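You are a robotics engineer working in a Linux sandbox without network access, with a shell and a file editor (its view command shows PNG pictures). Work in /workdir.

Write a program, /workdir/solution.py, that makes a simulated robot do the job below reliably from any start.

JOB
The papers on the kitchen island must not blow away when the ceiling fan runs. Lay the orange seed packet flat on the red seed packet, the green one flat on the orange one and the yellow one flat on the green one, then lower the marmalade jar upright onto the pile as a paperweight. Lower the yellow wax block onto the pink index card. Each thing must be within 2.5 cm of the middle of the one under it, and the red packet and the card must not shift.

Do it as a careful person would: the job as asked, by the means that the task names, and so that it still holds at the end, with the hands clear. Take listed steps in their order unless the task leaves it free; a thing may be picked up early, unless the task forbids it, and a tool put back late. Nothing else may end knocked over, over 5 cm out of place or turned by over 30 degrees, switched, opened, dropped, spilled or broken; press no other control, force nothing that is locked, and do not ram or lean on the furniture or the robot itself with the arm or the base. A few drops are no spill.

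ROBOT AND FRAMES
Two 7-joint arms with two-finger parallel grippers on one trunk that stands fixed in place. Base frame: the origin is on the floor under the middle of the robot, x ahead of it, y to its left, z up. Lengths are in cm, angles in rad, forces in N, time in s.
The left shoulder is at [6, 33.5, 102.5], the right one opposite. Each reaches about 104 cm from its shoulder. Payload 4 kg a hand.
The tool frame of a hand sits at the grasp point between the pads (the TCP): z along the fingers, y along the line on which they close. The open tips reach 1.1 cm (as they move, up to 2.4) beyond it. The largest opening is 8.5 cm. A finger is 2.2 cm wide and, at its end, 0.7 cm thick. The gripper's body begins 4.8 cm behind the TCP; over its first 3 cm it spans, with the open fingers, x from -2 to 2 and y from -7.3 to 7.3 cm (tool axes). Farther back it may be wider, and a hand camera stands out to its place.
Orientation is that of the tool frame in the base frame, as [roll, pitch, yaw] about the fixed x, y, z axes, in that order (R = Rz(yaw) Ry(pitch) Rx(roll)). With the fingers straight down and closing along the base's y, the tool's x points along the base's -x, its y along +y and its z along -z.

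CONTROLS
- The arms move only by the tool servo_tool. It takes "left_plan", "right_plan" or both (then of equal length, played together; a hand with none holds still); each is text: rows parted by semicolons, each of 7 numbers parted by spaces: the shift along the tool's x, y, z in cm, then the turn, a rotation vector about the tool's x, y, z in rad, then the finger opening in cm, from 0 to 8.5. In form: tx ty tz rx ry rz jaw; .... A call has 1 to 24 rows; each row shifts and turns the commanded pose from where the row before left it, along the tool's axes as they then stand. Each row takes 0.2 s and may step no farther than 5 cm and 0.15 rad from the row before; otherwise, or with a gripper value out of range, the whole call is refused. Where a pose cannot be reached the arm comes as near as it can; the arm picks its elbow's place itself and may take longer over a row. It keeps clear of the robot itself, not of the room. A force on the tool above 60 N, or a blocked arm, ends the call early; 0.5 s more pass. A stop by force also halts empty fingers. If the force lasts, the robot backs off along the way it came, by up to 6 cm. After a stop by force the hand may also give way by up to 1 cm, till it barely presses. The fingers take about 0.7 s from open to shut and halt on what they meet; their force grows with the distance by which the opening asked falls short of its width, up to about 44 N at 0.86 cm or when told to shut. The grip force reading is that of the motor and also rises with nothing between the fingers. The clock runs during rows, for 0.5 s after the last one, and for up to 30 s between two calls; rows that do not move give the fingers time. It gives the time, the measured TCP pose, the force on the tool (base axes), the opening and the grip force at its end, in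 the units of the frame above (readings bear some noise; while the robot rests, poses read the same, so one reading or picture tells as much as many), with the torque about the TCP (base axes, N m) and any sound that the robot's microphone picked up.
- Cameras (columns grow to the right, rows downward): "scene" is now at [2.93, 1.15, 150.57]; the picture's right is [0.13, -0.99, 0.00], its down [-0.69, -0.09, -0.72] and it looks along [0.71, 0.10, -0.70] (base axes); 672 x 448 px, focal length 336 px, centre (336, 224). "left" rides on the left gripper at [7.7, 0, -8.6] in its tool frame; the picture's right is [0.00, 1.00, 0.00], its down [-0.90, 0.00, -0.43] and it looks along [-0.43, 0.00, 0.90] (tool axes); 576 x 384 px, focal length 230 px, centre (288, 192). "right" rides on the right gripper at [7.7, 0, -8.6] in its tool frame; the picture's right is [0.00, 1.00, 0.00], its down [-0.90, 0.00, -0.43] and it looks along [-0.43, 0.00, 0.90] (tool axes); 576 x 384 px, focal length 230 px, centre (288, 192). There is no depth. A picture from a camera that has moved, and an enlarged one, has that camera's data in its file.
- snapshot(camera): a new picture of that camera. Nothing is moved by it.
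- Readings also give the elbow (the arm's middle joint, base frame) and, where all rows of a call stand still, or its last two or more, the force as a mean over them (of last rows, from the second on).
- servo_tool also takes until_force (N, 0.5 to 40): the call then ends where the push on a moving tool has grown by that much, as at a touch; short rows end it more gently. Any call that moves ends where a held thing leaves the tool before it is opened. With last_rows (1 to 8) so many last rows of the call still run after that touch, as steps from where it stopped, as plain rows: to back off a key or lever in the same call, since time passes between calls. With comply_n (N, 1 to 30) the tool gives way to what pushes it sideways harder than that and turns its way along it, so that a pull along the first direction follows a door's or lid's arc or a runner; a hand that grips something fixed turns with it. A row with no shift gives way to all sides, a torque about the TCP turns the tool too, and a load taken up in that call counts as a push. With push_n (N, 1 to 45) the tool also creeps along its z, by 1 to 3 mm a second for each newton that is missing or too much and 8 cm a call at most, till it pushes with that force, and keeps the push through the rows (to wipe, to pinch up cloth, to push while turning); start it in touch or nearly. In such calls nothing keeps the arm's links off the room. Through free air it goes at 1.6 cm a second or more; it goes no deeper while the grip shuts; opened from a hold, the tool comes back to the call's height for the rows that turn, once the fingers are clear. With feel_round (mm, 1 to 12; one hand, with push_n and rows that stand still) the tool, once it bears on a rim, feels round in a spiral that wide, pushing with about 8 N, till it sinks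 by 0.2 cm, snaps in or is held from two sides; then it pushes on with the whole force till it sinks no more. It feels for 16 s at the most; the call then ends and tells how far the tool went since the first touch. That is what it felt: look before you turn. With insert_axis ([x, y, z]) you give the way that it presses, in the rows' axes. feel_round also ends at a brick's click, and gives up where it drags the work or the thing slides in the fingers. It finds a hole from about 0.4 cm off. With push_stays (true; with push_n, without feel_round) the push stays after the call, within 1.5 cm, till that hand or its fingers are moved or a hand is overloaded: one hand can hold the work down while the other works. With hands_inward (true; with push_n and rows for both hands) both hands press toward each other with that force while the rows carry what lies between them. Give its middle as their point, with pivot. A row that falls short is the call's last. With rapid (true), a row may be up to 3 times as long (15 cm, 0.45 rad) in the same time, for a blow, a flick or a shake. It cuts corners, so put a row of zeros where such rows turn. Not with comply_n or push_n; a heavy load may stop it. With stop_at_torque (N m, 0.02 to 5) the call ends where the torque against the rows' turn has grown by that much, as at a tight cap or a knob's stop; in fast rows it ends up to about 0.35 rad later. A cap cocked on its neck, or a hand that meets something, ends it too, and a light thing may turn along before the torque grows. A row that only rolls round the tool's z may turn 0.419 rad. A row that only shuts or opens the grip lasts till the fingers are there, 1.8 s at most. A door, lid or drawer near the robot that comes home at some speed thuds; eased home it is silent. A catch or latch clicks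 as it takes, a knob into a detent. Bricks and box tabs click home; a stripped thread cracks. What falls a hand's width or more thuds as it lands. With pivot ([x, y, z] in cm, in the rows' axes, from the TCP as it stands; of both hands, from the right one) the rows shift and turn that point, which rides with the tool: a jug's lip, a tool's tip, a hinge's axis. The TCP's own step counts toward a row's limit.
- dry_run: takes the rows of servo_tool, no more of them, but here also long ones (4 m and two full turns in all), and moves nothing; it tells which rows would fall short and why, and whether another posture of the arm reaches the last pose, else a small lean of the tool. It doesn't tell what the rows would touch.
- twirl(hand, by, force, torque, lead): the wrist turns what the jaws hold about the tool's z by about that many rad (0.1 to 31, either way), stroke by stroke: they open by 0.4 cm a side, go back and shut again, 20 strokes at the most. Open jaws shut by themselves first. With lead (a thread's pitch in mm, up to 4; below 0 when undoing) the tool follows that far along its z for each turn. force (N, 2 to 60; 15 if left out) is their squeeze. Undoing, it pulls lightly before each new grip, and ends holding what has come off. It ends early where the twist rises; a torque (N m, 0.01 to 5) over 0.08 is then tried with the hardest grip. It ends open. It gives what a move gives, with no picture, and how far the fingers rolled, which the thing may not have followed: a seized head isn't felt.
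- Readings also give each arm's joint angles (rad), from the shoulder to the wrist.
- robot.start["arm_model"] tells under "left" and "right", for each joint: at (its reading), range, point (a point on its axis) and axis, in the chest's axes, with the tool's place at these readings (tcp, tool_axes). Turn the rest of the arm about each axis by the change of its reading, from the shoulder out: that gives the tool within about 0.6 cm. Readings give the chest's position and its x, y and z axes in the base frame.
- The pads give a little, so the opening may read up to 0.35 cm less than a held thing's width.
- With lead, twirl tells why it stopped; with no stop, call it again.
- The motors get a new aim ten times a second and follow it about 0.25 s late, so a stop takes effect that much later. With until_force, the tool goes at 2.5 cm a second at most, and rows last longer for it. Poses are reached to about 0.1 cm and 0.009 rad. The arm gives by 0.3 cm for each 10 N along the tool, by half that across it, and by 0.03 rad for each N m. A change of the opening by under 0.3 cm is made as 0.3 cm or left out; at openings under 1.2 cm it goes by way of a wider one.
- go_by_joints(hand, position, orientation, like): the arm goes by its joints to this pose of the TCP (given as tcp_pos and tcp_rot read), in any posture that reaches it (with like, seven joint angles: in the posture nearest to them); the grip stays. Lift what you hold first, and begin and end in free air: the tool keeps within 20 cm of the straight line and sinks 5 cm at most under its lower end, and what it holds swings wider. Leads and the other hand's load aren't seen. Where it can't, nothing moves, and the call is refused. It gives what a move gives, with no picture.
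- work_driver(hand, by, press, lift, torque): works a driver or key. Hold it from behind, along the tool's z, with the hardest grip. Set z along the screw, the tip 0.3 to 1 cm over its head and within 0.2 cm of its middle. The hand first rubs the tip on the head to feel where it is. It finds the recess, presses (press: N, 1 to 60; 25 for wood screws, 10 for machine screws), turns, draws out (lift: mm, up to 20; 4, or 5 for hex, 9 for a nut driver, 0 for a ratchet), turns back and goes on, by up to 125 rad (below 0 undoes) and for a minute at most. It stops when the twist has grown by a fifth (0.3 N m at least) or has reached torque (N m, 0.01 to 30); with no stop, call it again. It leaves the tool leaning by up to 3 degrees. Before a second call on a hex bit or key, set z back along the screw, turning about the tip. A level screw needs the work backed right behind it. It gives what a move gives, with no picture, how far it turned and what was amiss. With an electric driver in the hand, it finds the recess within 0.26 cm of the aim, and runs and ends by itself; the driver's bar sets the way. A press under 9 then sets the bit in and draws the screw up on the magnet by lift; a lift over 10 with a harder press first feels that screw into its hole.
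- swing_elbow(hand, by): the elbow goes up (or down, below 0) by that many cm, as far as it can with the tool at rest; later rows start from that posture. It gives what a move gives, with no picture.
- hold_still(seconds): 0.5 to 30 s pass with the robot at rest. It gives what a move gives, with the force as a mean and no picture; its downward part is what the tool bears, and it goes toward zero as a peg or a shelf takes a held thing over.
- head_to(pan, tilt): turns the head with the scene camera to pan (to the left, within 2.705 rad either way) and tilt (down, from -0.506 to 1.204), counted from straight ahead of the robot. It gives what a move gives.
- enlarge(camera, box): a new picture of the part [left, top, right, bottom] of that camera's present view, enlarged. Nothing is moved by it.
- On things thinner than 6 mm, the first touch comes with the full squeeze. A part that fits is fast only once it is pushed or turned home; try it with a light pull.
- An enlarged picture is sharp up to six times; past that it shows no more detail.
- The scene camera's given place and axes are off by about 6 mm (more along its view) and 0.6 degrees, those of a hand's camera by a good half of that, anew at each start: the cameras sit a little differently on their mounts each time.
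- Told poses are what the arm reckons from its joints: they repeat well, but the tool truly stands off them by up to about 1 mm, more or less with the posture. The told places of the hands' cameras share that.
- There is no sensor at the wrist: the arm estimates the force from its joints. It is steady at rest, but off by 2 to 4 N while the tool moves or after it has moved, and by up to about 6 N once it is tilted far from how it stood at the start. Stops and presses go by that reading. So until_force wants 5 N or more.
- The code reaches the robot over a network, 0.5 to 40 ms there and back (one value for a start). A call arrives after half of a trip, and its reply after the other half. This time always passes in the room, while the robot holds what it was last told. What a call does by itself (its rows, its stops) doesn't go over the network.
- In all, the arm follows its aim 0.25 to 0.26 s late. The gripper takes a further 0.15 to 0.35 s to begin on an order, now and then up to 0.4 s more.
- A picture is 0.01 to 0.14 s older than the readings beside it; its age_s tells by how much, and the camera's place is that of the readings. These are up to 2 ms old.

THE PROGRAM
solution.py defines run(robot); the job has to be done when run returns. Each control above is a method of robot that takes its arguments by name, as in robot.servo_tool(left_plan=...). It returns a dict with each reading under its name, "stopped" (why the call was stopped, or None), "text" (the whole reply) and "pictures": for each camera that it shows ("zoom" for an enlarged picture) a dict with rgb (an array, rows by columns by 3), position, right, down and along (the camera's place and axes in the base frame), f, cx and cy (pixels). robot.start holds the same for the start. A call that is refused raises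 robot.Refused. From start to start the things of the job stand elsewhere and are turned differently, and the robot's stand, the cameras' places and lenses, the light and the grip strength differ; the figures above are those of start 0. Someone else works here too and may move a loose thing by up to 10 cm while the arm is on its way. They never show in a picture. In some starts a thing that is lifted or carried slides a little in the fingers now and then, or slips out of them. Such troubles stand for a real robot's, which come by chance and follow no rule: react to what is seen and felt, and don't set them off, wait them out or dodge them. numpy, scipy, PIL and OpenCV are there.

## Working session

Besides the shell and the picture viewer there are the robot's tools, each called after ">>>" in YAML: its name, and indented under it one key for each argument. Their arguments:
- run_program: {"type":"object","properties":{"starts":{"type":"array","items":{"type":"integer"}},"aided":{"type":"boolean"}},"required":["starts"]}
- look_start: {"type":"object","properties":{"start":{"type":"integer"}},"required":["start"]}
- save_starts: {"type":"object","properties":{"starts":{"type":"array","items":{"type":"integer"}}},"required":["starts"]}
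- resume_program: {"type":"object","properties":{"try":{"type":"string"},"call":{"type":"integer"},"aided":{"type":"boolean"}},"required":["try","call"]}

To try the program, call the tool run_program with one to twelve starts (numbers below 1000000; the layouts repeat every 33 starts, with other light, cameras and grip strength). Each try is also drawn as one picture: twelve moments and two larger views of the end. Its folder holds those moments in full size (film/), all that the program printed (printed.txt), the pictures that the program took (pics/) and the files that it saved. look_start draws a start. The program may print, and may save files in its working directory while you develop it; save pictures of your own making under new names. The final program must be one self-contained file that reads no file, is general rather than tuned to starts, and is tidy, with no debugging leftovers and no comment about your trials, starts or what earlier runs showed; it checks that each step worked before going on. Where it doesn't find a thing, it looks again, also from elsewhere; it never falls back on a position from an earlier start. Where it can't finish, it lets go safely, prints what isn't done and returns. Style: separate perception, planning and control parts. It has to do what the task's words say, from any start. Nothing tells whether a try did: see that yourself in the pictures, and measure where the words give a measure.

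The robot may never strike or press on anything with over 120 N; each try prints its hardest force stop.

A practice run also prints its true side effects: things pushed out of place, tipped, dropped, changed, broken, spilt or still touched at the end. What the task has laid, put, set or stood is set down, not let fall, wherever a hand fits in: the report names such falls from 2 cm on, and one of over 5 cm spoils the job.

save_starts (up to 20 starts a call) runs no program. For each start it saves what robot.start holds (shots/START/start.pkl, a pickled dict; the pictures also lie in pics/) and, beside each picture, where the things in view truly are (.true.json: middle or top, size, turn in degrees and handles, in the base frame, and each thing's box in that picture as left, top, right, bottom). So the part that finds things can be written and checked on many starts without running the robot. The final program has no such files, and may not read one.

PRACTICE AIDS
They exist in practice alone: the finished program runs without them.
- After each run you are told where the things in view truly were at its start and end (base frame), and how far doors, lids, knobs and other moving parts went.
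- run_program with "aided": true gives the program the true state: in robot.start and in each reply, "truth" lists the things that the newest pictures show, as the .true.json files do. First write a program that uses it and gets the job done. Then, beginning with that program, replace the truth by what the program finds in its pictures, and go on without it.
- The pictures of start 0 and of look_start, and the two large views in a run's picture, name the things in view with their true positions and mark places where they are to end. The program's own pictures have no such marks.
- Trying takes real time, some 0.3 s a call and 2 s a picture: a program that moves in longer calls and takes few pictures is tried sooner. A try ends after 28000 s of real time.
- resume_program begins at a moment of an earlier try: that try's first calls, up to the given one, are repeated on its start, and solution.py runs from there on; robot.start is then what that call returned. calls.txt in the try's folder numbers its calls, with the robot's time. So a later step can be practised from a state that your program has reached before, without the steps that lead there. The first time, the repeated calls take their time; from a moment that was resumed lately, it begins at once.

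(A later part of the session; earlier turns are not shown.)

>>> run_program:
  starts: [1,2,3,4,6,9,11,12,14,20,25,28]
  aided: true

```text
start 1: the program ran to its end; ended at 204 s after 131 calls; force stops 0; side effects: none; picture: runs/007_start1/film.png
truly, at the start (base frame, cm): carrot seed packet middle [81.3, 26.5, 88.2], turned -90.0 degrees; tomato seed packet middle [58.3, 18.6, 88.2], turned 0.0 degrees; bean seed packet middle [76.8, 17.8, 88.2], turned -90.0 degrees; corn seed packet middle [83.4, -7.8, 88.2], turned -90.0 degrees; marmalade jar middle [87.1, 3.9, 92.7], turned 12.0 degrees; beeswax block middle [59.6, -35.8, 89.3], turned -24.0 degrees; batch card middle [70.2, -33.4, 88.1], turned 91.0 degrees
truly, at the end (base frame, cm): carrot seed packet middle [58.4, 18.6, 88.6], turned -180.0 degrees; tomato seed packet middle [58.3, 18.6, 88.2], turned 0.0 degrees; bean seed packet middle [58.3, 18.7, 89.0], turned 180.0 degrees; corn seed packet middle [58.2, 18.6, 89.4], turned -1.0 degrees; marmalade jar middle [58.3, 18.6, 94.3], turned -3.0 degrees; beeswax block middle [70.2, -33.3, 89.5], turned -89.0 degrees; batch card middle [70.2, -33.4, 88.1], turned 91.0 degrees
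35.79 6.15 h-24 t0) err [-0.03  0.02  0.09] F [-1.9, -1.9, -1.7] w 8.48 g 0
 174.1 follow 1 r (54.36 -35.57 18.01 h-2 t13) err [-0.09  0.08 -0.02] F [0.3, -1.1, -0.6] w 8.48 g 0
 174.8 follow 1 r (54.34 -35.57 18.01 h-2 t13) err [-0.02  0.05 -0.01] F [-0.1, -1.4, 1.0] w 8.48 g 0
 174.8 look #27 r ['gre', 'ind', 'mar', 'ora', 'red', 'wax', 'yel']
 174.8 follow 1 r (54.34 -35.57 18.01 h-2 t13) err [-0.02  0.05 -0.01] F [-0.1, -1.4, 1.0] w 8.48 g 0
 174.8 look #28 r ['gre', 'ind', 'mar', 'ora', 'red', 'wax', 'yel']
 176.7 follow 1 r (59.60 -35.80 5.68 h-24 t10) err [ 0.02 -0.03 -0.  ] F [-1.0, -2.4, 1.1] w 8.48 g 0
 176.7 look #29 r ['gre', 'ind', 'mar', 'ora', 'red', 'wax', 'yel']
 176.7 can_follow True 
 176.7 line_up wax block (59.60 -35.80 2.68 h-24 t10) cost 0.9
 177.5 follow 1 r (59.60 -35.80 5.68 h-24 t10) err [ 0.01 -0.03  0.01] F [-1.2, -2.2, 1.0] w 8.48 g 0
 179.6 feel_down False low 2.68 r (59.60 -35.80 2.68 h-24 t10) err [-0.08  0.    0.02] F [0.0, -1.7, 2.2] w 8.48 g 0
 181.7 set_jaws 4.4 r (59.60 -35.80 2.68 h-24 t10) err [-0.05 -0.02 -0.  ] F [-1.2, -1.5, 3.0] w 5.61 g 35
 183.0 follow 1 r (59.60 -35.80 4.88 h-24 t10) err [-0.03 -0.04 -0.04] F [0.1, -1.6, -1.8] w 5.61 g 35
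 183.0 look #30 r ['gre', 'ind', 'mar', 'ora', 'red', 'wax', 'yel']
 183.0 watch_load wax block off [ 0.05 -0.04] turn 0 drop 2.63
 186.8 follow 2 r (70.24 -33.35 6.04 h-89 t10) err [-0.05  0.01 -0.07] F [-3.9, -0.7, -0.3] w 5.61 g 35
 186.8 look #31 r ['gre', 'ind', 'mar', 'ora', 'red', 'wax', 'yel']
 186.8 watch_load wax block off [ 0.16 -0.09] turn -0 drop 2.66
 187.8 follow 1 r (70.29 -33.24 6.04 h-89 t10) err [-0.03  0.01 -0.02] F [-2.2, -2.3, 0.8] w 5.61 g 35
 188.9 feel_down False low 4.87 r (70.29 -33.24 4.87 h-89 t10) err [-0.03  0.07 -0.01] F [-0.5, 0.0, 1.0] w 5.61 g 34
 192.8 feel_down True low 1.67 r (70.23 -33.14 2.89 h-89 t10) err [0. 0. 0.] F [-0.5, -1.0, 5.8] w 5.61 g 34
 194.7 set_jaws 8.5 r (70.23 -33.14 2.89 h-89 t10) err [0. 0. 0.] F [0.2, -1.1, 4.7] w 8.51 g 0
 195.6 follow 1 r (70.23 -33.14 5.54 h-89 t10) err [ 0.01 -0.01 -0.04] F [0.7, -1.9, -0.9] w 8.51 g 0
 198.7 follow 1 r (62.55 -33.18 18.01 h0 t21) err [ 0.02 -0.03  0.07] F [0.1, -2.2, 0.1] w 8.51 g 0
 199.4 follow 1 r (62.48 -33.32 18.01 h0 t21) err [-0.01 -0.01  0.03] F [-0.6, -1.9, -1.4] w 8.51 g 0
 199.4 look #32 r ['gre', 'ind', 'mar', 'ora', 'red', 'wax', 'yel']
 199.4 stack DONE wax block 0.10
 202.8 jump r (24.00 -66.00 24.01 h-57 t0) err [-0.01  0.    0.06] F [-2.3, -1.8, 1.0] w 8.51 g 0

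start 2: the program ran to its end; ended at 176 s after 121 calls; force stops 0; side effects: none; picture: runs/007_start2/film.png
truly, at the start (base frame, cm): carrot seed packet middle [56.4, 32.8, 88.2], turned -90.0 degrees; tomato seed packet middle [59.7, 41.0, 88.2], turned 87.0 degrees; bean seed packet middle [78.3, 34.7, 88.2], turned -90.0 degrees; corn seed packet middle [66.2, 9.4, 88.2], turned -90.0 degrees; marmalade jar middle [86.2, 14.2, 92.7], turned -93.0 degrees; beeswax block middle [80.8, -3.2, 89.3], turned -162.0 degrees; batch card middle [55.0, 18.8, 88.1], turned 18.0 degrees
truly, at the end (base frame, cm): carrot seed packet middle [59.7, 41.0, 88.6], turned -93.0 degrees; tomato seed packet middle [59.7, 41.0, 88.2], turned 87.0 degrees; bean seed packet middle [59.7, 41.0, 89.0], turned -93.0 degrees; corn seed packet middle [59.6, 41.1, 89.4], turned -93.0 degrees; marmalade jar middle [59.7, 41.2, 94.3], turned -93.0 degrees; beeswax block middle [55.0, 18.8, 89.5], turned -162.0 degrees; batch card middle [55.0, 18.8, 88.1], turned 18.0 degrees
low 1 l (54.37 40.44 18.15 h8 t14) err [-0.13 -0.02  0.01] F [0.5, 0.5, -1.7] w 8.51 g 0
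 139.0 follow 1 l (54.36 40.37 18.15 h8 t14) err [-0.04 -0.06 -0.06] F [1.3, -0.1, -1.1] w 8.51 g 0
 139.0 look #25 l ['gre', 'ind', 'mar', 'ora', 'red', 'wax', 'yel']
 139.0 stack DONE marmalade jar 0.14
 141.8 jump l (24.00 66.00 24.15 h57 t0) err [-0.07  0.05 -0.02] F [1.9, 0.5, 0.4] w 8.51 g 0
 145.9 jump r (72.46 -6.58 18.15 h22 t25) err [-0.01  0.02 -0.  ] F [-1.3, -1.2, 1.3] w 8.51 g 0
 145.9 look #26 r ['gre', 'ind', 'mar', 'ora', 'red', 'wax', 'yel']
 147.7 follow 1 r (80.80 -3.20 5.96 h18 t30) err [-0.01  0.02 -0.03] F [-0.4, -0.4, 0.3] w 8.51 g 0
 147.7 look #27 r ['gre', 'ind', 'mar', 'ora', 'red', 'wax', 'yel']
 147.7 can_follow True 
 147.7 line_up wax block (80.80 -3.20 2.96 h18 t30) cost 1.0
 148.5 follow 1 r (80.80 -3.20 5.96 h18 t30) err [-0.01  0.    0.  ] F [-0.3, -0.4, 0.4] w 8.51 g 0
 150.6 feel_down False low 2.96 r (80.80 -3.20 2.96 h18 t30) err [-0.02  0.04 -0.02] F [-1.5, 1.5, 0.7] w 8.51 g 0
 152.7 set_jaws 4.4 r (80.80 -3.20 2.96 h18 t30) err [-0.02  0.03  0.03] F [-1.7, 1.3, 1.1] w 5.60 g 44
 154.0 follow 1 r (80.80 -3.20 5.16 h18 t30) err [-0.08  0.    0.01] F [-0.7, -0.8, 0.8] w 5.60 g 44
 154.0 look #28 r ['gre', 'ind', 'mar', 'ora', 'red', 'wax', 'yel']
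 154.0 watch_load wax block off [-0.02  0.01] turn 0 drop 2.82
 158.2 follow 3 r (55.02 18.80 6.37 h18 t30) err [-0.04 -0.03  0.03] F [-1.7, -0.5, -0.9] w 5.60 g 43
 158.2 look #29 r ['gre', 'ind', 'mar', 'ora', 'red', 'wax', 'yel']
 158.2 watch_load wax block off [0.03 0.02] turn 0 drop 2.85
 159.1 follow 1 r (54.98 18.77 6.37 h18 t30) err [0.01 0.   0.11] F [-1.6, -0.4, -1.1] w 5.60 g 44
 160.2 feel_down False low 5.20 r (54.98 18.77 5.20 h18 t30) err [-0.05 -0.03  0.05] F [-0.6, 0.8, 0.6] w 5.60 g 44
 164.6 feel_down True low 2.00 r (55.02 18.80 3.21 h18 t30) err [0. 0. 0.] F [0.0, 0.2, 1.0] w 5.60 g 44
 166.7 set_jaws 8.5 r (55.02 18.80 3.21 h18 t30) err [0. 0. 0.] F [0.0, 0.2, 1.1] w 8.51 g 0
 167.6 follow 1 r (55.02 18.80 5.91 h18 t30) err [-0.03 -0.05 -0.02] F [-1.4, 0.4, 2.1] w 8.51 g 0
 168.9 follow 1 r (48.87 12.23 18.15 h47 t25) err [-0.09 -0.01  0.05] F [0.7, -1.6, -0.2] w 8.51 g 0
 169.6 follow 1 r (48.89 12.26 18.15 h47 t25) err [-0.04 -0.02  0.01] F [-0.5, -1.5, 1.1] w 8.51 g 0
 169.6 look #30 r ['gre', 'ind', 'mar', 'ora', 'red', 'wax', 'yel']
 169.6 stack DONE wax block 0.00
 174.9 jump r (24.00 -66.00 24.15 h-57 t0) err [-0.02  0.   -0.  ] F [0.1, 1.2, -0.5] w 8.51 g 0

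start 3: the program ran to its end; ended at 178 s after 120 calls; force stops 0; side effects: none; picture: runs/007_start3/film.png
truly, at the start (base frame, cm): carrot seed packet middle [60.8, 19.8, 88.2], turned -90.0 degrees; tomato seed packet middle [79.3, 24.9, 88.2], turned -20.0 degrees; bean seed packet middle [74.7, 40.3, 88.2], turned -90.0 degrees; corn seed packet middle [68.5, -24.7, 88.2], turned -90.0 degrees; marmalade jar middle [75.1, 6.2, 92.7], turned 111.0 degrees; beeswax block middle [83.2, -20.8, 89.3], turned -101.0 degrees; batch card middle [54.7, -13.5, 88.1], turned 26.0 degrees
truly, at the end (base frame, cm): carrot seed packet middle [79.3, 24.9, 88.6], turned -60.0 degrees; tomato seed packet middle [79.4, 24.9, 88.2], turned -20.0 degrees; bean seed packet middle [79.3, 24.8, 89.0], turned -60.0 degrees; corn seed packet middle [79.2, 24.8, 89.4], turned -60.0 degrees; marmalade jar middle [79.3, 24.8, 94.3], turned 111.0 degrees; beeswax block middle [54.7, -13.5, 89.5], turned -117.0 degrees; batch card middle [54.7, -13.5, 88.1], turned 26.0 degrees
l (70.37 25.84 17.96 h-7 t25) err [-0.01  0.02 -0.14] F [0.2, 0.5, -1.5] w 8.47 g 0
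 140.6 follow 1 l (70.34 25.82 17.96 h-7 t25) err [ 0.03  0.06 -0.04] F [0.9, 0.8, -0.2] w 8.47 g 0
 140.6 look #24 l ['gre', 'ind', 'mar', 'ora', 'red', 'wax', 'yel']
 140.6 stack DONE marmalade jar 0.10
 144.4 jump l (24.00 66.00 23.96 h57 t0) err [-0.05  0.03  0.03] F [0.5, 1.9, 0.2] w 8.47 g 0
 148.1 jump r (74.32 -22.26 17.96 h9 t25) err [ 0.03 -0.02 -0.  ] F [-0.2, -0.1, 0.1] w 8.52 g 0
 148.1 look #25 r ['gre', 'ind', 'mar', 'ora', 'red', 'wax', 'yel']
 150.7 follow 1 r (83.20 -20.80 5.75 h63 t35) err [-0.03 -0.02  0.06] F [0.9, 0.6, 0.4] w 8.52 g 0
 150.7 look #26 r ['gre', 'ind', 'mar', 'ora', 'red', 'wax', 'yel']
 150.7 can_follow True 
 150.7 line_up wax block (83.20 -20.80 2.75 h63 t35) cost 4.9
 151.6 follow 1 r (83.20 -20.80 5.75 h63 t35) err [-0.04 -0.02  0.02] F [0.8, 0.7, 0.4] w 8.52 g 0
 153.7 feel_down False low 2.75 r (83.20 -20.80 2.75 h63 t35) err [-0.03 -0.05 -0.05] F [0.2, 1.2, 0.9] w 8.52 g 0
 155.8 set_jaws 4.4 r (83.20 -20.80 2.75 h63 t35) err [-0.01 -0.06  0.14] F [0.1, 1.0, 3.0] w 5.71 g 44
 157.2 follow 1 r (83.20 -20.80 4.95 h63 t35) err [ 0.02 -0.03 -0.  ] F [-0.8, 0.3, -2.1] w 5.71 g 44
 157.2 look #27 r ['gre', 'ind', 'mar', 'ora', 'red', 'wax', 'yel']
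 157.2 watch_load wax block off [ 0.06 -0.06] turn 3 drop 2.89
 160.9 follow 3 r (54.62 -13.53 6.25 h60 t35) err [-0.06 -0.01 -0.01] F [0.3, 1.3, -0.9] w 5.71 g 44
 160.9 look #28 r ['gre', 'ind', 'mar', 'ora', 'red', 'wax', 'yel']
 160.9 watch_load wax block off [ 0.05 -0.01] turn 3 drop 2.88
 161.9 follow 1 r (54.66 -13.54 6.25 h60 t35) err [-0.08 -0.02 -0.03] F [0.5, 1.4, -0.7] w 5.71 g 44
 163.0 feel_down False low 5.04 r (54.66 -13.54 5.04 h60 t35) err [-0.01  0.02 -0.1 ] F [-0.4, 0.6, 0.3] w 5.71 g 44
 166.9 feel_down True low 1.84 r (54.66 -13.49 3.09 h60 t35) err [0. 0. 0.] F [-0.3, 2.3, 1.9] w 5.71 g 44
 168.8 set_jaws 8.5 r (54.66 -13.49 3.09 h60 t35) err [0. 0. 0.] F [0.0, 2.6, 1.6] w 8.52 g 0
 169.8 follow 1 r (54.66 -13.49 5.75 h60 t35) err [0.08 0.01 0.05] F [-0.9, 1.2, -0.4] w 8.52 g 0
 171.6 follow 1 r (50.01 -15.40 17.96 h22 t13) err [-0.03 -0.08 -0.01] F [0.8, 0.4, -0.4] w 8.47 g 0
 172.3 follow 1 r (50.04 -15.37 17.96 h22 t13) err [-0.04 -0.06 -0.  ] F [0.6, 0.4, -0.6] w 8.52 g 0
 172.3 look #29 r ['gre', 'ind', 'mar', 'ora', 'red', 'wax', 'yel']
 172.3 stack DONE wax block 0.00
 176.7 jump r (24.00 -66.00 23.96 h-57 t0) err [-0.06  0.    0.04] F [0.4, 0.0, 0.0] w 8.52 g 0

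start 4: the program ran to its end; ended at 185 s after 120 calls; force stops 0; side effects: none; picture: runs/007_start4/film.png
truly, at the start (base frame, cm): carrot seed packet middle [57.4, 25.2, 88.2], turned -90.0 degrees; tomato seed packet middle [50.4, 2.7, 88.2], turned -174.0 degrees; bean seed packet middle [84.4, 29.8, 88.2], turned -90.0 degrees; corn seed packet middle [61.1, -1.8, 88.2], turned -90.0 degrees; marmalade jar middle [74.6, -2.0, 92.7], turned -104.0 degrees; beeswax block middle [83.1, -28.9, 89.3], turned -70.0 degrees; batch card middle [50.6, -16.1, 88.1], turned 31.0 degrees
truly, at the end (base frame, cm): carrot seed packet middle [50.4, 2.5, 88.6], turned -174.0 degrees; tomato seed packet middle [50.4, 2.7, 88.2], turned -174.0 degrees; bean seed packet middle [50.4, 2.5, 89.0], turned -174.0 degrees; corn seed packet middle [50.4, 2.7, 89.4], turned -174.0 degrees; marmalade jar middle [50.4, 2.8, 94.3], turned -104.0 degrees; beeswax block middle [50.6, -16.0, 89.5], turned 34.0 degrees; batch card middle [50.6, -16.1, 88.1], turned 31.0 degrees
0, -0.3] w 8.51 g 0
 146.9 look #24 l ['gre', 'ind', 'mar', 'ora', 'red', 'wax', 'yel']
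 146.9 stack DONE marmalade jar 0.10
 152.0 jump l (24.00 66.00 24.05 h57 t0) err [-0.05  0.03  0.03] F [1.9, 0.6, -1.5] w 8.51 g 0
 155.5 jump r (74.12 -29.44 18.05 h3 t25) err [-0.03  0.04 -0.03] F [0.0, 0.5, 0.0] w 8.51 g 0
 155.5 look #25 r ['gre', 'ind', 'mar', 'ora', 'red', 'wax', 'yel']
 158.1 follow 1 r (83.10 -28.90 5.84 h-54 t35) err [ 0.01 -0.03  0.03] F [-0.7, -0.6, 1.8] w 8.51 g 0
 158.1 look #26 r ['gre', 'ind', 'mar', 'ora', 'red', 'wax', 'yel']
 158.1 can_follow True 
 158.1 line_up wax block (83.10 -28.90 2.84 h-54 t35) cost 4.8
 158.9 follow 1 r (83.10 -28.90 5.84 h-54 t35) err [ 0.   -0.04  0.04] F [-0.8, -0.4, 1.7] w 8.51 g 0
 161.0 feel_down False low 2.84 r (83.10 -28.90 2.84 h-54 t35) err [ 0.   -0.03 -0.05] F [-1.0, 0.2, 2.6] w 8.51 g 0
 163.1 set_jaws 4.4 r (83.10 -28.90 2.84 h-54 t35) err [0.03 0.03 0.18] F [-0.2, 0.6, 5.7] w 5.73 g 40
 164.4 follow 1 r (83.10 -28.90 5.04 h-54 t35) err [-0.03 -0.01 -0.06] F [0.4, -1.1, -1.0] w 5.73 g 40
 164.4 look #27 r ['gre', 'ind', 'mar', 'ora', 'red', 'wax', 'yel']
 164.4 watch_load wax block off [ 0.23 -0.01] turn -3 drop 2.93
 169.4 follow 3 r (50.41 -16.22 6.38 h34 t35) err [-0.04  0.06  0.03] F [0.8, -0.3, -0.3] w 5.59 g 40
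      tilted {'name': 'beeswax block', 'centre': [50.5, -16.0, 92.4], 'size': [8.0, 5.6, 2.6], 'yaw': 34.0, 'tilt': 3, 'foot_top_z': [90.9, 93.9]}
 169.4 look #28 r ['gre', 'ind', 'mar', 'ora', 'red', 'wax', 'yel']
 169.4 watch_load wax block off [0.2  0.06] turn 0 drop 3.26
 170.3 follow 1 r (50.47 -16.26 6.38 h34 t35) err [ 0.02 -0.01 -0.02] F [0.4, 0.2, -0.3] w 5.59 g 39
 171.2 feel_down False low 5.51 r (50.47 -16.26 5.51 h34 t35) err [-0.05  0.06 -0.07] F [0.5, 0.2, 0.6] w 5.59 g 40
 174.9 feel_down True low 2.31 r (50.46 -16.16 3.64 h34 t35) err [0. 0. 0.] F [0.8, -1.1, 1.3] w 5.59 g 40
 177.1 set_jaws 8.5 r (50.46 -16.16 3.64 h34 t35) err [0.   0.01 0.  ] F [0.5, -0.8, -0.1] w 8.51 g 0
 178.0 follow 1 r (50.46 -16.16 5.84 h34 t35) err [ 0.08 -0.05 -0.02] F [-0.5, -0.5, 0.5] w 8.51 g 0
 179.6 follow 1 r (46.82 -17.58 18.05 h21 t9) err [ 0.05 -0.1   0.02] F [0.6, -0.1, 0.7] w 8.51 g 0
 180.3 follow 1 r (46.91 -17.44 18.05 h21 t9) err [ 0.04 -0.05  0.02] F [0.2, -0.2, 0.7] w 8.51 g 0
 180.3 look #29 r ['gre', 'ind', 'mar', 'ora', 'red', 'wax', 'yel']
 180.3 stack DONE wax block 0.10
 183.5 jump r (24.00 -66.00 24.05 h-57 t0) err [-0.04 -0.01  0.06] F [-0.7, 0.1, 1.0] w 8.51 g 0

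start 6: the program ran to its end; ended at 192 s after 124 calls; force stops 0; side effects: none; picture: runs/007_start6/film.png
truly, at the start (base frame, cm): carrot seed packet middle [45.3, 21.8, 88.2], turned -90.0 degrees; tomato seed packet middle [57.3, 17.2, 88.2], turned 72.0 degrees; bean seed packet middle [64.8, 36.5, 88.2], turned -90.0 degrees; corn seed packet middle [79.3, -0.9, 88.2], turned -90.0 degrees; marmalade jar middle [71.6, 9.0, 92.7], turned -172.0 degrees; beeswax block middle [68.8, -2.1, 89.3], turned 53.0 degrees; batch card middle [58.7, -1.5, 88.1], turned -79.0 degrees
truly, at the end (base frame, cm): carrot seed packet middle [57.3, 17.2, 88.6], turned -108.0 degrees; tomato seed packet middle [57.4, 17.2, 88.2], turned 72.0 degrees; bean seed packet middle [57.4, 17.2, 89.0], turned -108.0 degrees; corn seed packet middle [57.5, 17.1, 89.4], turned -108.0 degrees; marmalade jar middle [57.5, 17.1, 94.3], turned -172.0 degrees; beeswax block middle [58.6, -1.6, 89.5], turned 101.0 degrees; batch card middle [58.7, -1.5, 88.1], turned -79.0 degrees
 l (52.35 18.72 18.00 h-18 t14) err [-0.    0.04 -0.04] F [-1.1, -1.0, -1.4] w 8.52 g 0
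 153.9 follow 1 l (52.38 18.74 18.00 h-18 t14) err [-0.08  0.01 -0.02] F [-1.1, -0.9, -2.8] w 8.52 g 0
 153.9 look #25 l ['gre', 'ind', 'mar', 'ora', 'red', 'wax', 'yel']
 153.9 stack DONE marmalade jar 0.00
 157.9 jump l (24.00 66.00 24.00 h57 t0) err [-0.08  0.05  0.01] F [-1.6, -0.8, -2.0] w 8.52 g 0
 162.4 jump r (60.75 -6.12 18.00 h27 t25) err [ 0.03  0.05 -0.  ] F [1.1, -0.5, 0.4] w 8.52 g 0
 162.4 look #26 r ['gre', 'ind', 'mar', 'ora', 'red', 'wax', 'yel']
 164.2 follow 1 r (68.80 -2.10 5.73 h53 t15) err [ 0.01 -0.01  0.05] F [1.1, 0.3, 0.8] w 8.52 g 0
 164.2 look #27 r ['gre', 'ind', 'mar', 'ora', 'red', 'wax', 'yel']
 164.2 can_follow True 
 164.2 line_up wax block (68.80 -2.10 2.73 h53 t15) cost 0.8
 165.1 follow 1 r (68.80 -2.10 5.73 h53 t15) err [ 0.01 -0.02  0.04] F [1.1, -0.1, 0.7] w 8.52 g 0
 167.2 feel_down False low 2.73 r (68.80 -2.10 2.73 h53 t15) err [-0.01  0.02  0.04] F [-0.3, 0.7, 0.5] w 8.52 g 0
 169.3 set_jaws 4.4 r (68.80 -2.10 2.73 h53 t15) err [-0.02  0.02  0.03] F [-0.5, 0.8, 0.6] w 5.64 g 34
 170.6 follow 1 r (68.80 -2.10 4.93 h53 t15) err [-0.05 -0.03  0.02] F [0.8, 0.2, -1.9] w 5.60 g 34
 170.6 look #28 r ['gre', 'ind', 'mar', 'ora', 'red', 'wax', 'yel']
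 170.6 watch_load wax block off [-0.03 -0.08] turn 0 drop 2.75
 173.6 follow 2 r (58.61 -1.49 6.15 h101 t15) err [-0.04 -0.03 -0.03] F [1.8, -0.5, 0.6] w 5.60 g 34
 173.6 look #29 r ['gre', 'ind', 'mar', 'ora', 'red', 'wax', 'yel']
 173.6 watch_load wax block off [ 0.01 -0.03] turn 0 drop 2.72
 174.6 follow 1 r (58.67 -1.52 6.15 h101 t15) err [-0.08  0.    0.  ] F [1.7, -0.3, 0.4] w 5.60 g 34
 175.7 feel_down False low 4.92 r (58.67 -1.52 4.92 h101 t15) err [ 0.01  0.   -0.03] F [0.8, 0.0, 0.1] w 5.60 g 34
 179.8 feel_down True low 1.72 r (58.64 -1.58 2.99 h101 t15) err [0. 0. 0.] F [0.9, 1.5, 1.1] w 5.60 g 34
 181.7 set_jaws 8.5 r (58.64 -1.58 2.99 h101 t15) err [0. 0. 0.] F [0.8, 1.5, 1.1] w 8.52 g 0
 182.8 follow 1 r (58.64 -1.58 5.60 h101 t15) err [0.02 0.05 0.04] F [-0.4, 1.4, 0.9] w 8.52 g 0
 185.3 follow 1 r (52.59 -5.25 18.00 h31 t19) err [ 0.02  0.02 -0.  ] F [0.7, 1.2, -0.1] w 8.52 g 0
 186.0 follow 1 r (52.62 -5.23 18.00 h31 t19) err [ 0.   -0.03  0.02] F [0.9, 1.1, -0.3] w 8.52 g 0
 186.0 look #30 r ['gre', 'ind', 'mar', 'ora', 'red', 'wax', 'yel']
 186.0 stack DONE wax block 0.14
 190.6 jump r (24.00 -66.00 24.00 h-57 t0) err [-0.03 -0.06  0.03] F [1.6, 0.4, 1.2] w 8.52 g 0

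start 9: the program ran to its end; ended at 184 s after 121 calls; force stops 0; side effects: none; picture: runs/007_start9/film.png
truly, at the start (base frame, cm): carrot seed packet middle [62.1, 50.0, 88.2], turned -90.0 degrees; tomato seed packet middle [52.8, 32.9, 88.2], turned -109.0 degrees; bean seed packet middle [77.5, 35.7, 88.2], turned -90.0 degrees; corn seed packet middle [78.0, 6.0, 88.2], turned -90.0 degrees; marmalade jar middle [75.0, 24.9, 92.7], turned 99.0 degrees; beeswax block middle [72.3, -13.2, 89.3], turned 164.0 degrees; batch card middle [48.7, 0.9, 88.1], turned 74.0 degrees
truly, at the end (base frame, cm): carrot seed packet middle [52.8, 32.9, 88.6], turned -109.0 degrees; tomato seed packet middle [52.8, 32.9, 88.2], turned -109.0 degrees; bean seed packet middle [52.7, 32.9, 89.0], turned -135.0 degrees; corn seed packet middle [52.7, 33.0, 89.4], turned -135.0 degrees; marmalade jar middle [52.7, 33.0, 94.3], turned 101.0 degrees; beeswax block middle [48.6, 0.8, 89.5], turned -106.0 degrees; batch card middle [48.7, 0.9, 88.1], turned 74.0 degrees
33.05 18.01 h-1 t8) err [ 0.1  -0.02  0.01] F [-0.2, 0.6, -0.5] w 8.48 g 0
 145.2 follow 1 l (49.03 33.09 18.01 h-1 t8) err [ 0.14 -0.07 -0.07] F [-0.2, 0.7, -0.6] w 8.48 g 0
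 145.2 look #25 l ['gre', 'ind', 'mar', 'ora', 'red', 'wax', 'yel']
 145.2 stack DONE marmalade jar 0.00
 148.8 jump l (24.00 66.00 24.01 h57 t0) err [ 0.01  0.01 -0.02] F [-1.6, -1.5, -0.6] w 8.48 g 0
 152.8 jump r (63.84 -15.79 18.01 h17 t25) err [ 0.02  0.01 -0.05] F [0.5, 0.9, -0.1] w 8.51 g 0
 152.8 look #26 r ['gre', 'ind', 'mar', 'ora', 'red', 'wax', 'yel']
 154.9 follow 1 r (72.30 -13.20 5.68 h-16 t10) err [-0.04  0.02 -0.  ] F [-0.5, 1.0, -1.5] w 8.51 g 0
 154.9 look #27 r ['gre', 'ind', 'mar', 'ora', 'red', 'wax', 'yel']
 154.9 can_follow True 
 154.9 line_up wax block (72.30 -13.20 2.68 h-16 t10) cost 0.9
 155.8 follow 1 r (72.30 -13.20 5.68 h-16 t10) err [-0.04  0.01  0.01] F [-0.6, 0.7, -1.5] w 8.51 g 0
 157.9 feel_down False low 2.68 r (72.30 -13.20 2.68 h-16 t10) err [-0.05 -0.06 -0.  ] F [-1.4, 0.7, 0.6] w 8.51 g 0
 160.1 set_jaws 4.4 r (72.30 -13.20 2.68 h-16 t10) err [-0.05 -0.04 -0.  ] F [-1.4, 0.9, 0.9] w 5.60 g 38
 161.4 follow 1 r (72.30 -13.20 4.88 h-16 t10) err [-0.01  0.    0.06] F [-0.3, -0.2, -1.9] w 5.60 g 37
 161.4 look #28 r ['gre', 'ind', 'mar', 'ora', 'red', 'wax', 'yel']
 161.4 watch_load wax block off [0.11 0.03] turn -0 drop 2.73
 166.3 follow 2 r (48.70 0.79 6.14 h74 t10) err [-0.04  0.01  0.01] F [-1.0, -0.1, -0.4] w 5.60 g 38
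 166.3 look #29 r ['gre', 'ind', 'mar', 'ora', 'red', 'wax', 'yel']
 166.3 watch_load wax block off [ 0.11 -0.01] turn -0 drop 2.74
 167.3 follow 1 r (48.66 0.80 6.14 h74 t10) err [ 0.02 -0.01 -0.01] F [-1.0, -0.2, -0.3] w 5.60 g 38
 168.4 feel_down False low 4.95 r (48.66 0.80 4.95 h74 t10) err [-0.04 -0.02 -0.04] F [-0.7, 0.3, 0.0] w 5.60 g 38
 172.7 feel_down True low 1.75 r (48.64 0.70 2.92 h74 t10) err [0. 0. 0.] F [-0.3, 0.8, 1.1] w 5.60 g 38
 174.8 set_jaws 8.5 r (48.64 0.70 2.92 h74 t10) err [0. 0. 0.] F [0.0, 1.1, 0.6] w 8.51 g 0
 175.8 follow 1 r (48.64 0.70 5.54 h74 t10) err [ 0.02  0.05 -0.04] F [-0.8, 0.2, 0.0] w 8.51 g 0
 177.3 follow 1 r (44.35 -2.74 18.01 h39 t14) err [-0.08  0.03  0.01] F [0.6, 0.9, -1.1] w 8.51 g 0
 178.1 follow 1 r (44.38 -2.66 18.01 h39 t14) err [-0.05  0.11 -0.  ] F [1.3, 1.0, -0.2] w 8.51 g 0
 178.1 look #30 r ['gre', 'ind', 'mar', 'ora', 'red', 'wax', 'yel']
 178.1 stack DONE wax block 0.14
 182.8 jump r (24.00 -66.00 24.01 h-57 t0) err [-0.02  0.01  0.04] F [-0.4, 1.3, 0.5] w 8.51 g 0

start 11: the program ran to its end; ended at 196 s after 121 calls; force stops 0; side effects: none; picture: runs/007_start11/film.png
truly, at the start (base frame, cm): carrot seed packet middle [69.9, 30.5, 88.2], turned -90.0 degrees; tomato seed packet middle [77.5, 7.3, 88.2], turned -2.0 degrees; bean seed packet middle [89.4, 40.5, 88.2], turned -90.0 degrees; corn seed packet middle [91.6, -28.5, 88.2], turned -90.0 degrees; marmalade jar middle [90.0, 25.9, 92.7], turned -101.0 degrees; beeswax block middle [64.5, -23.6, 89.3], turned -6.0 degrees; batch card middle [89.5, -0.5, 88.1], turned 83.0 degrees
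truly, at the end (base frame, cm): carrot seed packet middle [77.5, 7.3, 88.6], turned -105.0 degrees; tomato seed packet middle [77.5, 7.3, 88.2], turned -2.0 degrees; bean seed packet middle [77.6, 7.2, 89.0], turned -105.0 degrees; corn seed packet middle [77.7, 7.2, 89.4], turned -90.0 degrees; marmalade jar middle [77.7, 7.3, 94.3], turned -101.0 degrees; beeswax block middle [89.5, -0.5, 89.5], turned 45.0 degrees; batch card middle [89.5, -0.5, 88.1], turned 83.0 degrees
h-20 t25) err [-0.09 -0.08 -0.01] F [1.7, -1.9, -0.6] w 8.51 g 0
 154.8 follow 1 l (69.26 10.34 17.99 h-20 t25) err [ 0.05 -0.01 -0.08] F [2.9, -3.7, 1.3] w 8.51 g 0
 154.8 look #24 l ['gre', 'ind', 'mar', 'ora', 'red', 'wax', 'yel']
 154.8 stack DONE marmalade jar 0.10
 159.4 jump l (24.00 66.00 23.99 h57 t0) err [-0.03 -0.01 -0.03] F [0.4, -0.8, 0.8] w 8.51 g 0
 163.1 jump r (58.03 -24.69 17.99 h10 t17) err [-0.    0.06 -0.02] F [1.6, -3.4, -1.4] w 8.51 g 0
 163.1 look #25 r ['gre', 'ind', 'mar', 'ora', 'red', 'wax', 'yel']
 165.7 follow 1 r (64.50 -23.60 5.66 h-6 t50) err [ 0.03 -0.01 -0.01] F [-0.8, -2.1, 0.9] w 8.51 g 0
 165.7 look #26 r ['gre', 'ind', 'mar', 'ora', 'red', 'wax', 'yel']
 165.7 can_follow True 
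 165.7 line_up wax block (64.50 -23.60 2.66 h-6 t50) cost 4.4
 166.7 follow 1 r (64.50 -23.60 5.66 h-6 t50) err [ 0.02 -0.04 -0.03] F [-0.8, -2.0, 0.9] w 8.51 g 0
 168.8 feel_down False low 2.66 r (64.50 -23.60 2.66 h-6 t50) err [ 0.   -0.05 -0.01] F [0.8, -1.7, 1.7] w 8.51 g 0
 170.9 set_jaws 4.4 r (64.50 -23.60 2.66 h-6 t50) err [-0.02 -0.05 -0.06] F [0.4, -1.2, 1.2] w 5.61 g 41
 172.3 follow 1 r (64.50 -23.60 4.86 h-6 t50) err [-0.02  0.   -0.03] F [1.7, -3.3, -0.9] w 5.61 g 41
 172.3 look #27 r ['gre', 'ind', 'mar', 'ora', 'red', 'wax', 'yel']
 172.3 watch_load wax block off [0.02 0.  ] turn -0 drop 2.64
 177.1 follow 2 r (89.49 -0.52 6.03 h45 t50) err [-0.02  0.01  0.1 ] F [0.8, -3.7, -3.0] w 5.61 g 42
 177.1 look #28 r ['gre', 'ind', 'mar', 'ora', 'red', 'wax', 'yel']
 177.1 watch_load wax block off [0.1  0.06] turn -0 drop 2.64
 178.8 follow 1 r (89.47 -0.61 6.03 h45 t50) err [ 0.03  0.02 -0.1 ] F [0.0, -2.8, -2.1] w 5.61 g 42
 180.0 feel_down False low 4.83 r (89.47 -0.61 4.83 h45 t50) err [ 0.01 -0.04 -0.09] F [0.2, -2.0, 0.5] w 5.61 g 42
 184.2 feel_down True low 1.63 r (89.44 -0.62 2.84 h45 t50) err [0. 0. 0.] F [-0.6, -1.4, 2.8] w 5.61 g 42
 186.2 set_jaws 8.5 r (89.44 -0.62 2.84 h45 t50) err [ 0.   -0.01  0.  ] F [-0.1, -1.1, 1.8] w 8.51 g 0
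 187.3 follow 1 r (89.44 -0.62 5.81 h45 t50) err [-0.08  0.02  0.01] F [0.2, -3.4, -1.9] w 8.51 g 0
 189.6 follow 1 r (75.78 -6.00 17.99 h22 t25) err [-0.05  0.14 -0.02] F [-0.2, -3.5, 0.8] w 8.51 g 0
 191.1 follow 1 r (75.75 -5.93 17.99 h22 t25) err [-0.02  0.06 -0.03] F [-0.2, -3.6, 0.8] w 8.51 g 0
 191.1 look #29 r ['gre', 'ind', 'mar', 'ora', 'red', 'wax', 'yel']
 191.1 stack DONE wax block 0.00
 195.0 jump r (24.00 -66.00 23.99 h-57 t0) err [-0.04  0.03 -0.  ] F [1.2, -2.6, 2.8] w 8.51 g 0

start 12: the program ran to its end; ended at 246 s after 172 calls; force stops 0; side effects: tomato seed packet was pushed out of place; picture: runs/007_start12/film.png
truly, at the start (base frame, cm): carrot seed packet middle [44.8, 11.5, 88.2], turned -90.0 degrees; tomato seed packet middle [50.3, -12.0, 88.2], turned -152.0 degrees; bean seed packet middle [78.8, 7.7, 88.2], turned -90.0 degrees; corn seed packet middle [66.8, -23.7, 88.2], turned -90.0 degrees; marmalade jar middle [63.8, -13.4, 92.7], turned -174.0 degrees; beeswax block middle [64.2, -45.3, 89.3], turned -114.0 degrees; batch card middle [47.9, -40.5, 88.1], turned 77.0 degrees
truly, at the end (base frame, cm): carrot seed packet middle [43.3, -14.5, 88.6], turned -154.0 degrees; tomato seed packet middle [43.3, -14.5, 88.2], turned -154.0 degrees; bean seed packet middle [43.3, -14.5, 89.0], turned -154.0 degrees; corn seed packet middle [43.3, -14.4, 89.4], turned -154.0 degrees; marmalade jar middle [43.4, -14.6, 94.3], turned -172.0 degrees; beeswax block middle [47.9, -40.5, 89.5], turned -103.0 degrees; batch card middle [47.9, -40.5, 88.1], turned 77.0 degrees
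7 h-60 t0) err [-0.07  0.04  0.03] F [0.7, 1.5, -1.4] w 8.52 g 0
 214.7 follow 1 r (40.95 -15.64 17.82 h27 t5) err [-0.08  0.07  0.02] F [-0.3, 0.1, 0.0] w 8.52 g 0
 215.4 follow 1 r (41.06 -15.74 17.82 h27 t5) err [-0.1   0.05  0.02] F [-0.3, 0.9, -0.5] w 8.52 g 0
 215.4 look #37 r ['gre', 'ind', 'mar', 'ora', 'red', 'wax', 'yel']
 215.4 stack DONE marmalade jar 0.22
 218.0 jump r (57.76 -43.99 17.82 h-11 t17) err [ 0.02 -0.07  0.05] F [-0.3, 0.7, -1.1] w 8.52 g 0
 218.0 look #38 r ['gre', 'ind', 'mar', 'ora', 'red', 'wax', 'yel']
 221.3 follow 1 r (64.20 -45.30 5.33 h66 t0) err [-0.07  0.04 -0.01] F [0.4, 1.2, -1.1] w 8.52 g 0
 221.3 look #39 r ['gre', 'ind', 'mar', 'ora', 'red', 'wax', 'yel']
 221.3 can_follow True 
 221.3 line_up wax block (64.20 -45.30 2.33 h66 t0) cost 0.1
 222.1 follow 1 r (64.20 -45.30 5.33 h66 t0) err [-0.07  0.04  0.01] F [0.3, 1.3, -1.1] w 8.52 g 0
 224.2 feel_down False low 2.33 r (64.20 -45.30 2.33 h66 t0) err [-0.01  0.04 -0.06] F [-0.3, 0.4, -0.2] w 8.52 g 0
 226.4 set_jaws 4.4 r (64.20 -45.30 2.33 h66 t0) err [-0.02  0.04 -0.04] F [-1.2, 0.4, -0.3] w 5.61 g 23
 227.7 follow 1 r (64.20 -45.30 4.53 h66 t0) err [ 0.    0.   -0.07] F [-0.5, 0.3, -1.5] w 5.61 g 22
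 227.7 look #40 r ['gre', 'ind', 'mar', 'ora', 'red', 'wax', 'yel']
 227.7 watch_load wax block off [-0.05 -0.13] turn -0 drop 2.54
 230.3 follow 2 r (47.78 -40.42 5.76 h77 t0) err [-0.01 -0.05 -0.06] F [0.1, 0.3, -1.7] w 5.61 g 22
 230.3 look #41 r ['gre', 'ind', 'mar', 'ora', 'red', 'wax', 'yel']
 230.3 watch_load wax block off [-0.1  -0.16] turn 0 drop 3.08
 231.3 follow 1 r (47.77 -40.37 5.76 h77 t0) err [ 0.05  0.01 -0.01] F [-0.1, 0.1, -2.6] w 5.61 g 23
 232.2 feel_down False low 5.10 r (47.77 -40.37 5.10 h77 t0) err [-0.03  0.   -0.06] F [1.0, 0.9, -0.6] w 5.61 g 22
 236.0 feel_down True low 1.90 r (47.76 -40.38 3.12 h77 t0) err [0. 0. 0.] F [-0.7, 0.2, -0.4] w 5.61 g 23
 237.9 set_jaws 8.5 r (47.76 -40.38 3.12 h77 t0) err [ 0.   -0.01  0.  ] F [-0.6, 0.4, -0.5] w 8.52 g 0
 238.8 follow 1 r (47.76 -40.38 5.17 h77 t0) err [0.01 0.01 0.03] F [0.6, -0.3, -0.7] w 8.52 g 0
 241.8 follow 1 r (45.12 -39.95 17.82 h-9 t5) err [-0.05  0.04 -0.01] F [-0.9, -0.2, -0.8] w 8.52 g 0
 242.5 follow 1 r (45.22 -40.06 17.82 h-9 t5) err [-0.02 -0.03  0.01] F [-1.1, 0.5, -0.7] w 8.52 g 0
 242.5 look #42 r ['gre', 'ind', 'mar', 'ora', 'red', 'wax', 'yel']
 242.5 stack DONE wax block 0.00
 245.2 jump r (24.00 -66.00 23.82 h-57 t0) err [-0.05 -0.02  0.01] F [0.5, 0.5, -0.9] w 8.52 g 0

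start 14: the program ran to its end; ended at 177 s after 121 calls; force stops 0; side effects: none; picture: runs/007_start14/film.png
truly, at the start (base frame, cm): carrot seed packet middle [28.3, 36.6, 88.2], turned -90.0 degrees; tomato seed packet middle [31.7, 12.0, 88.2], turned 107.0 degrees; bean seed packet middle [54.0, 35.0, 88.2], turned -90.0 degrees; corn seed packet middle [48.6, -7.7, 88.2], turned -90.0 degrees; marmalade jar middle [49.4, 9.3, 92.7], turned 108.0 degrees; beeswax block middle [43.0, -27.4, 89.3], turned -97.0 degrees; batch card middle [31.2, -18.4, 88.1], turned -79.0 degrees
truly, at the end (base frame, cm): carrot seed packet middle [31.9, 12.0, 88.6], turned -73.0 degrees; tomato seed packet middle [31.7, 12.0, 88.2], turned 107.0 degrees; bean seed packet middle [31.9, 12.0, 89.0], turned -73.0 degrees; corn seed packet middle [31.8, 12.0, 89.4], turned -73.0 degrees; marmalade jar middle [31.8, 12.0, 94.3], turned 108.0 degrees; beeswax block middle [31.2, -18.4, 89.5], turned -79.0 degrees; batch card middle [31.2, -18.4, 88.1], turned -79.0 degrees
1.01 12.63 18.03 h-40 t0) err [-0.    0.02 -0.03] F [0.6, 1.1, -1.6] w 8.51 g 0
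 140.2 follow 1 l (31.04 12.71 18.03 h-40 t0) err [-0.03  0.02 -0.07] F [0.5, 1.4, -1.5] w 8.51 g 0
 140.2 look #25 l ['gre', 'ind', 'mar', 'ora', 'red', 'wax', 'yel']
 140.2 stack DONE marmalade jar 0.00
 144.8 jump l (24.00 66.00 24.03 h57 t0) err [ 0.  0. -0.] F [1.6, 0.5, -0.6] w 8.51 g 0
 148.5 jump r (41.45 -27.66 18.03 h9 t2) err [0.   0.04 0.06] F [0.0, -1.6, 0.9] w 8.51 g 0
 148.5 look #26 r ['gre', 'ind', 'mar', 'ora', 'red', 'wax', 'yel']
 151.5 follow 1 r (43.00 -27.40 5.54 h83 t0) err [-0.01  0.    0.02] F [-0.7, 0.8, 1.5] w 8.51 g 0
 151.5 look #27 r ['gre', 'ind', 'mar', 'ora', 'red', 'wax', 'yel']
 151.5 can_follow True 
 151.5 line_up wax block (43.00 -27.40 2.54 h83 t0) cost 0.1
 152.3 follow 1 r (43.00 -27.40 5.54 h83 t0) err [-0.01  0.    0.04] F [-0.6, 0.8, 1.5] w 8.51 g 0
 154.4 feel_down False low 2.54 r (43.00 -27.40 2.54 h83 t0) err [-0.05  0.04 -0.08] F [-0.8, -0.1, 3.5] w 8.51 g 0
 156.5 set_jaws 4.4 r (43.00 -27.40 2.54 h83 t0) err [-0.05  0.03 -0.01] F [-2.0, 0.1, 0.5] w 5.61 g 41
 157.8 follow 1 r (43.00 -27.40 4.74 h83 t0) err [-0.04  0.03 -0.  ] F [-1.1, 0.4, -2.3] w 5.61 g 41
 157.8 look #28 r ['gre', 'ind', 'mar', 'ora', 'red', 'wax', 'yel']
 157.8 watch_load wax block off [-0.01 -0.14] turn 0 drop 2.51
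 160.2 follow 2 r (31.06 -18.41 5.94 h101 t0) err [-0.02 -0.06  0.  ] F [0.6, -0.9, -0.4] w 5.61 g 40
 160.2 look #29 r ['gre', 'ind', 'mar', 'ora', 'red', 'wax', 'yel']
 160.2 watch_load wax block off [-0.04 -0.05] turn 0 drop 2.51
 161.2 follow 1 r (31.14 -18.37 5.94 h101 t0) err [-0.03  0.02 -0.05] F [-0.3, -0.2, -0.6] w 5.61 g 41
 162.3 feel_down False low 4.74 r (31.14 -18.37 4.74 h101 t0) err [ 0.01  0.03 -0.04] F [-0.7, -0.6, 1.9] w 5.61 g 41
 165.9 feel_down True low 1.54 r (31.09 -18.36 2.76 h101 t0) err [0. 0. 0.] F [-0.3, -0.4, 3.5] w 5.61 g 41
 168.0 set_jaws 8.5 r (31.09 -18.36 2.76 h101 t0) err [0.   0.   0.01] F [-0.5, -0.2, 3.2] w 8.51 g 0
 168.9 follow 1 r (31.09 -18.36 5.38 h101 t0) err [ 0.02 -0.03  0.03] F [-1.3, 0.0, -0.9] w 8.51 g 0
 171.5 follow 1 r (31.69 -18.00 18.03 h31 t0) err [ 0.05 -0.03 -0.02] F [-1.6, 0.5, 0.1] w 8.51 g 0
 172.2 follow 1 r (31.72 -18.05 18.03 h31 t0) err [ 0.01  0.07 -0.06] F [-1.9, -0.3, 0.2] w 8.51 g 0
 172.2 look #30 r ['gre', 'ind', 'mar', 'ora', 'red', 'wax', 'yel']
 172.2 stack DONE wax block 0.00
 176.2 jump r (24.00 -66.00 24.03 h-57 t0) err [-0.05 -0.01 -0.01] F [0.9, 0.3, 0.4] w 8.51 g 0

start 20: the program ran to its end; ended at 192 s after 123 calls; force stops 0; side effects: none; picture: runs/007_start20/film.png
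truly, at the start (base frame, cm): carrot seed packet middle [80.9, 35.0, 88.2], turned -90.0 degrees; tomato seed packet middle [69.0, 1.4, 88.2], turned 56.0 degrees; bean seed packet middle [67.7, 18.2, 88.2], turned -90.0 degrees; corn seed packet middle [78.1, -25.8, 88.2], turned -90.0 degrees; marmalade jar middle [85.4, 22.2, 92.7], turned -100.0 degrees; beeswax block middle [89.1, -21.8, 89.3], turned -117.0 degrees; batch card middle [69.2, -13.2, 88.1], turned -148.0 degrees
truly, at the end (base frame, cm): carrot seed packet middle [69.2, 1.5, 88.6], turned -124.0 degrees; tomato seed packet middle [69.0, 1.4, 88.2], turned 56.0 degrees; bean seed packet middle [69.1, 1.6, 89.0], turned -124.0 degrees; corn seed packet middle [69.1, 1.7, 89.4], turned -90.0 degrees; marmalade jar middle [69.0, 1.7, 94.3], turned -100.0 degrees; beeswax block middle [69.2, -13.2, 89.5], turned -134.0 degrees; batch card middle [69.2, -13.2, 88.1], turned -148.0 degrees
err [ 0.02  0.01 -0.  ] F [0.0, -1.2, 0.0] w 8.53 g 0
 154.3 follow 1 l (61.01 5.68 18.00 h-27 t25) err [ 0.01  0.01 -0.03] F [0.0, -1.2, 0.0] w 8.53 g 0
 154.3 look #25 l ['gre', 'ind', 'mar', 'ora', 'red', 'wax', 'yel']
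 154.3 stack DONE marmalade jar 0.10
 158.9 jump l (24.00 66.00 24.00 h57 t0) err [-0.03 -0.03  0.01] F [-0.2, -0.9, 0.5] w 8.53 g 0
 162.7 jump r (80.19 -23.05 18.00 h8 t25) err [ 0.01  0.   -0.03] F [-2.2, 0.6, -1.9] w 8.53 g 0
 162.7 look #26 r ['gre', 'ind', 'mar', 'ora', 'red', 'wax', 'yel']
 165.1 follow 1 r (89.10 -21.80 5.73 h55 t45) err [-0.03  0.   -0.06] F [-0.5, 1.0, -1.4] w 8.53 g 0
 165.1 look #27 r ['gre', 'ind', 'mar', 'ora', 'red', 'wax', 'yel']
 165.1 can_follow True 
 165.1 line_up wax block (89.10 -21.80 2.73 h55 t45) cost 5.0
 165.9 follow 1 r (89.10 -21.80 5.73 h55 t45) err [-0.03  0.   -0.02] F [-0.7, 1.0, -1.4] w 8.53 g 0
 168.0 feel_down False low 2.73 r (89.10 -21.80 2.73 h55 t45) err [-0.02 -0.01 -0.14] F [-2.4, 1.0, -1.2] w 8.53 g 0
 170.3 set_jaws 4.4 r (89.10 -21.80 2.73 h55 t45) err [ 0.01 -0.02  0.04] F [-1.5, 0.8, 1.6] w 5.64 g 34
 171.7 follow 1 r (89.10 -21.80 4.93 h55 t45) err [ 0.    0.02 -0.09] F [-1.9, -0.4, -2.1] w 5.64 g 34
 171.7 look #28 r ['gre', 'ind', 'mar', 'ora', 'red', 'wax', 'yel']
 171.7 watch_load wax block off [ 0.04 -0.09] turn 1 drop 2.74
 175.0 follow 3 r (69.10 -13.16 6.14 h45 t45) err [ 0.01 -0.06 -0.07] F [-0.4, 0.5, -2.3] w 5.64 g 35
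 175.0 look #29 r ['gre', 'ind', 'mar', 'ora', 'red', 'wax', 'yel']
 175.0 watch_load wax block off [ 0.08 -0.05] turn 1 drop 2.77
 175.9 follow 1 r (69.11 -13.22 6.14 h45 t45) err [ 0.02 -0.   -0.07] F [-0.5, 0.6, -2.1] w 5.64 g 35
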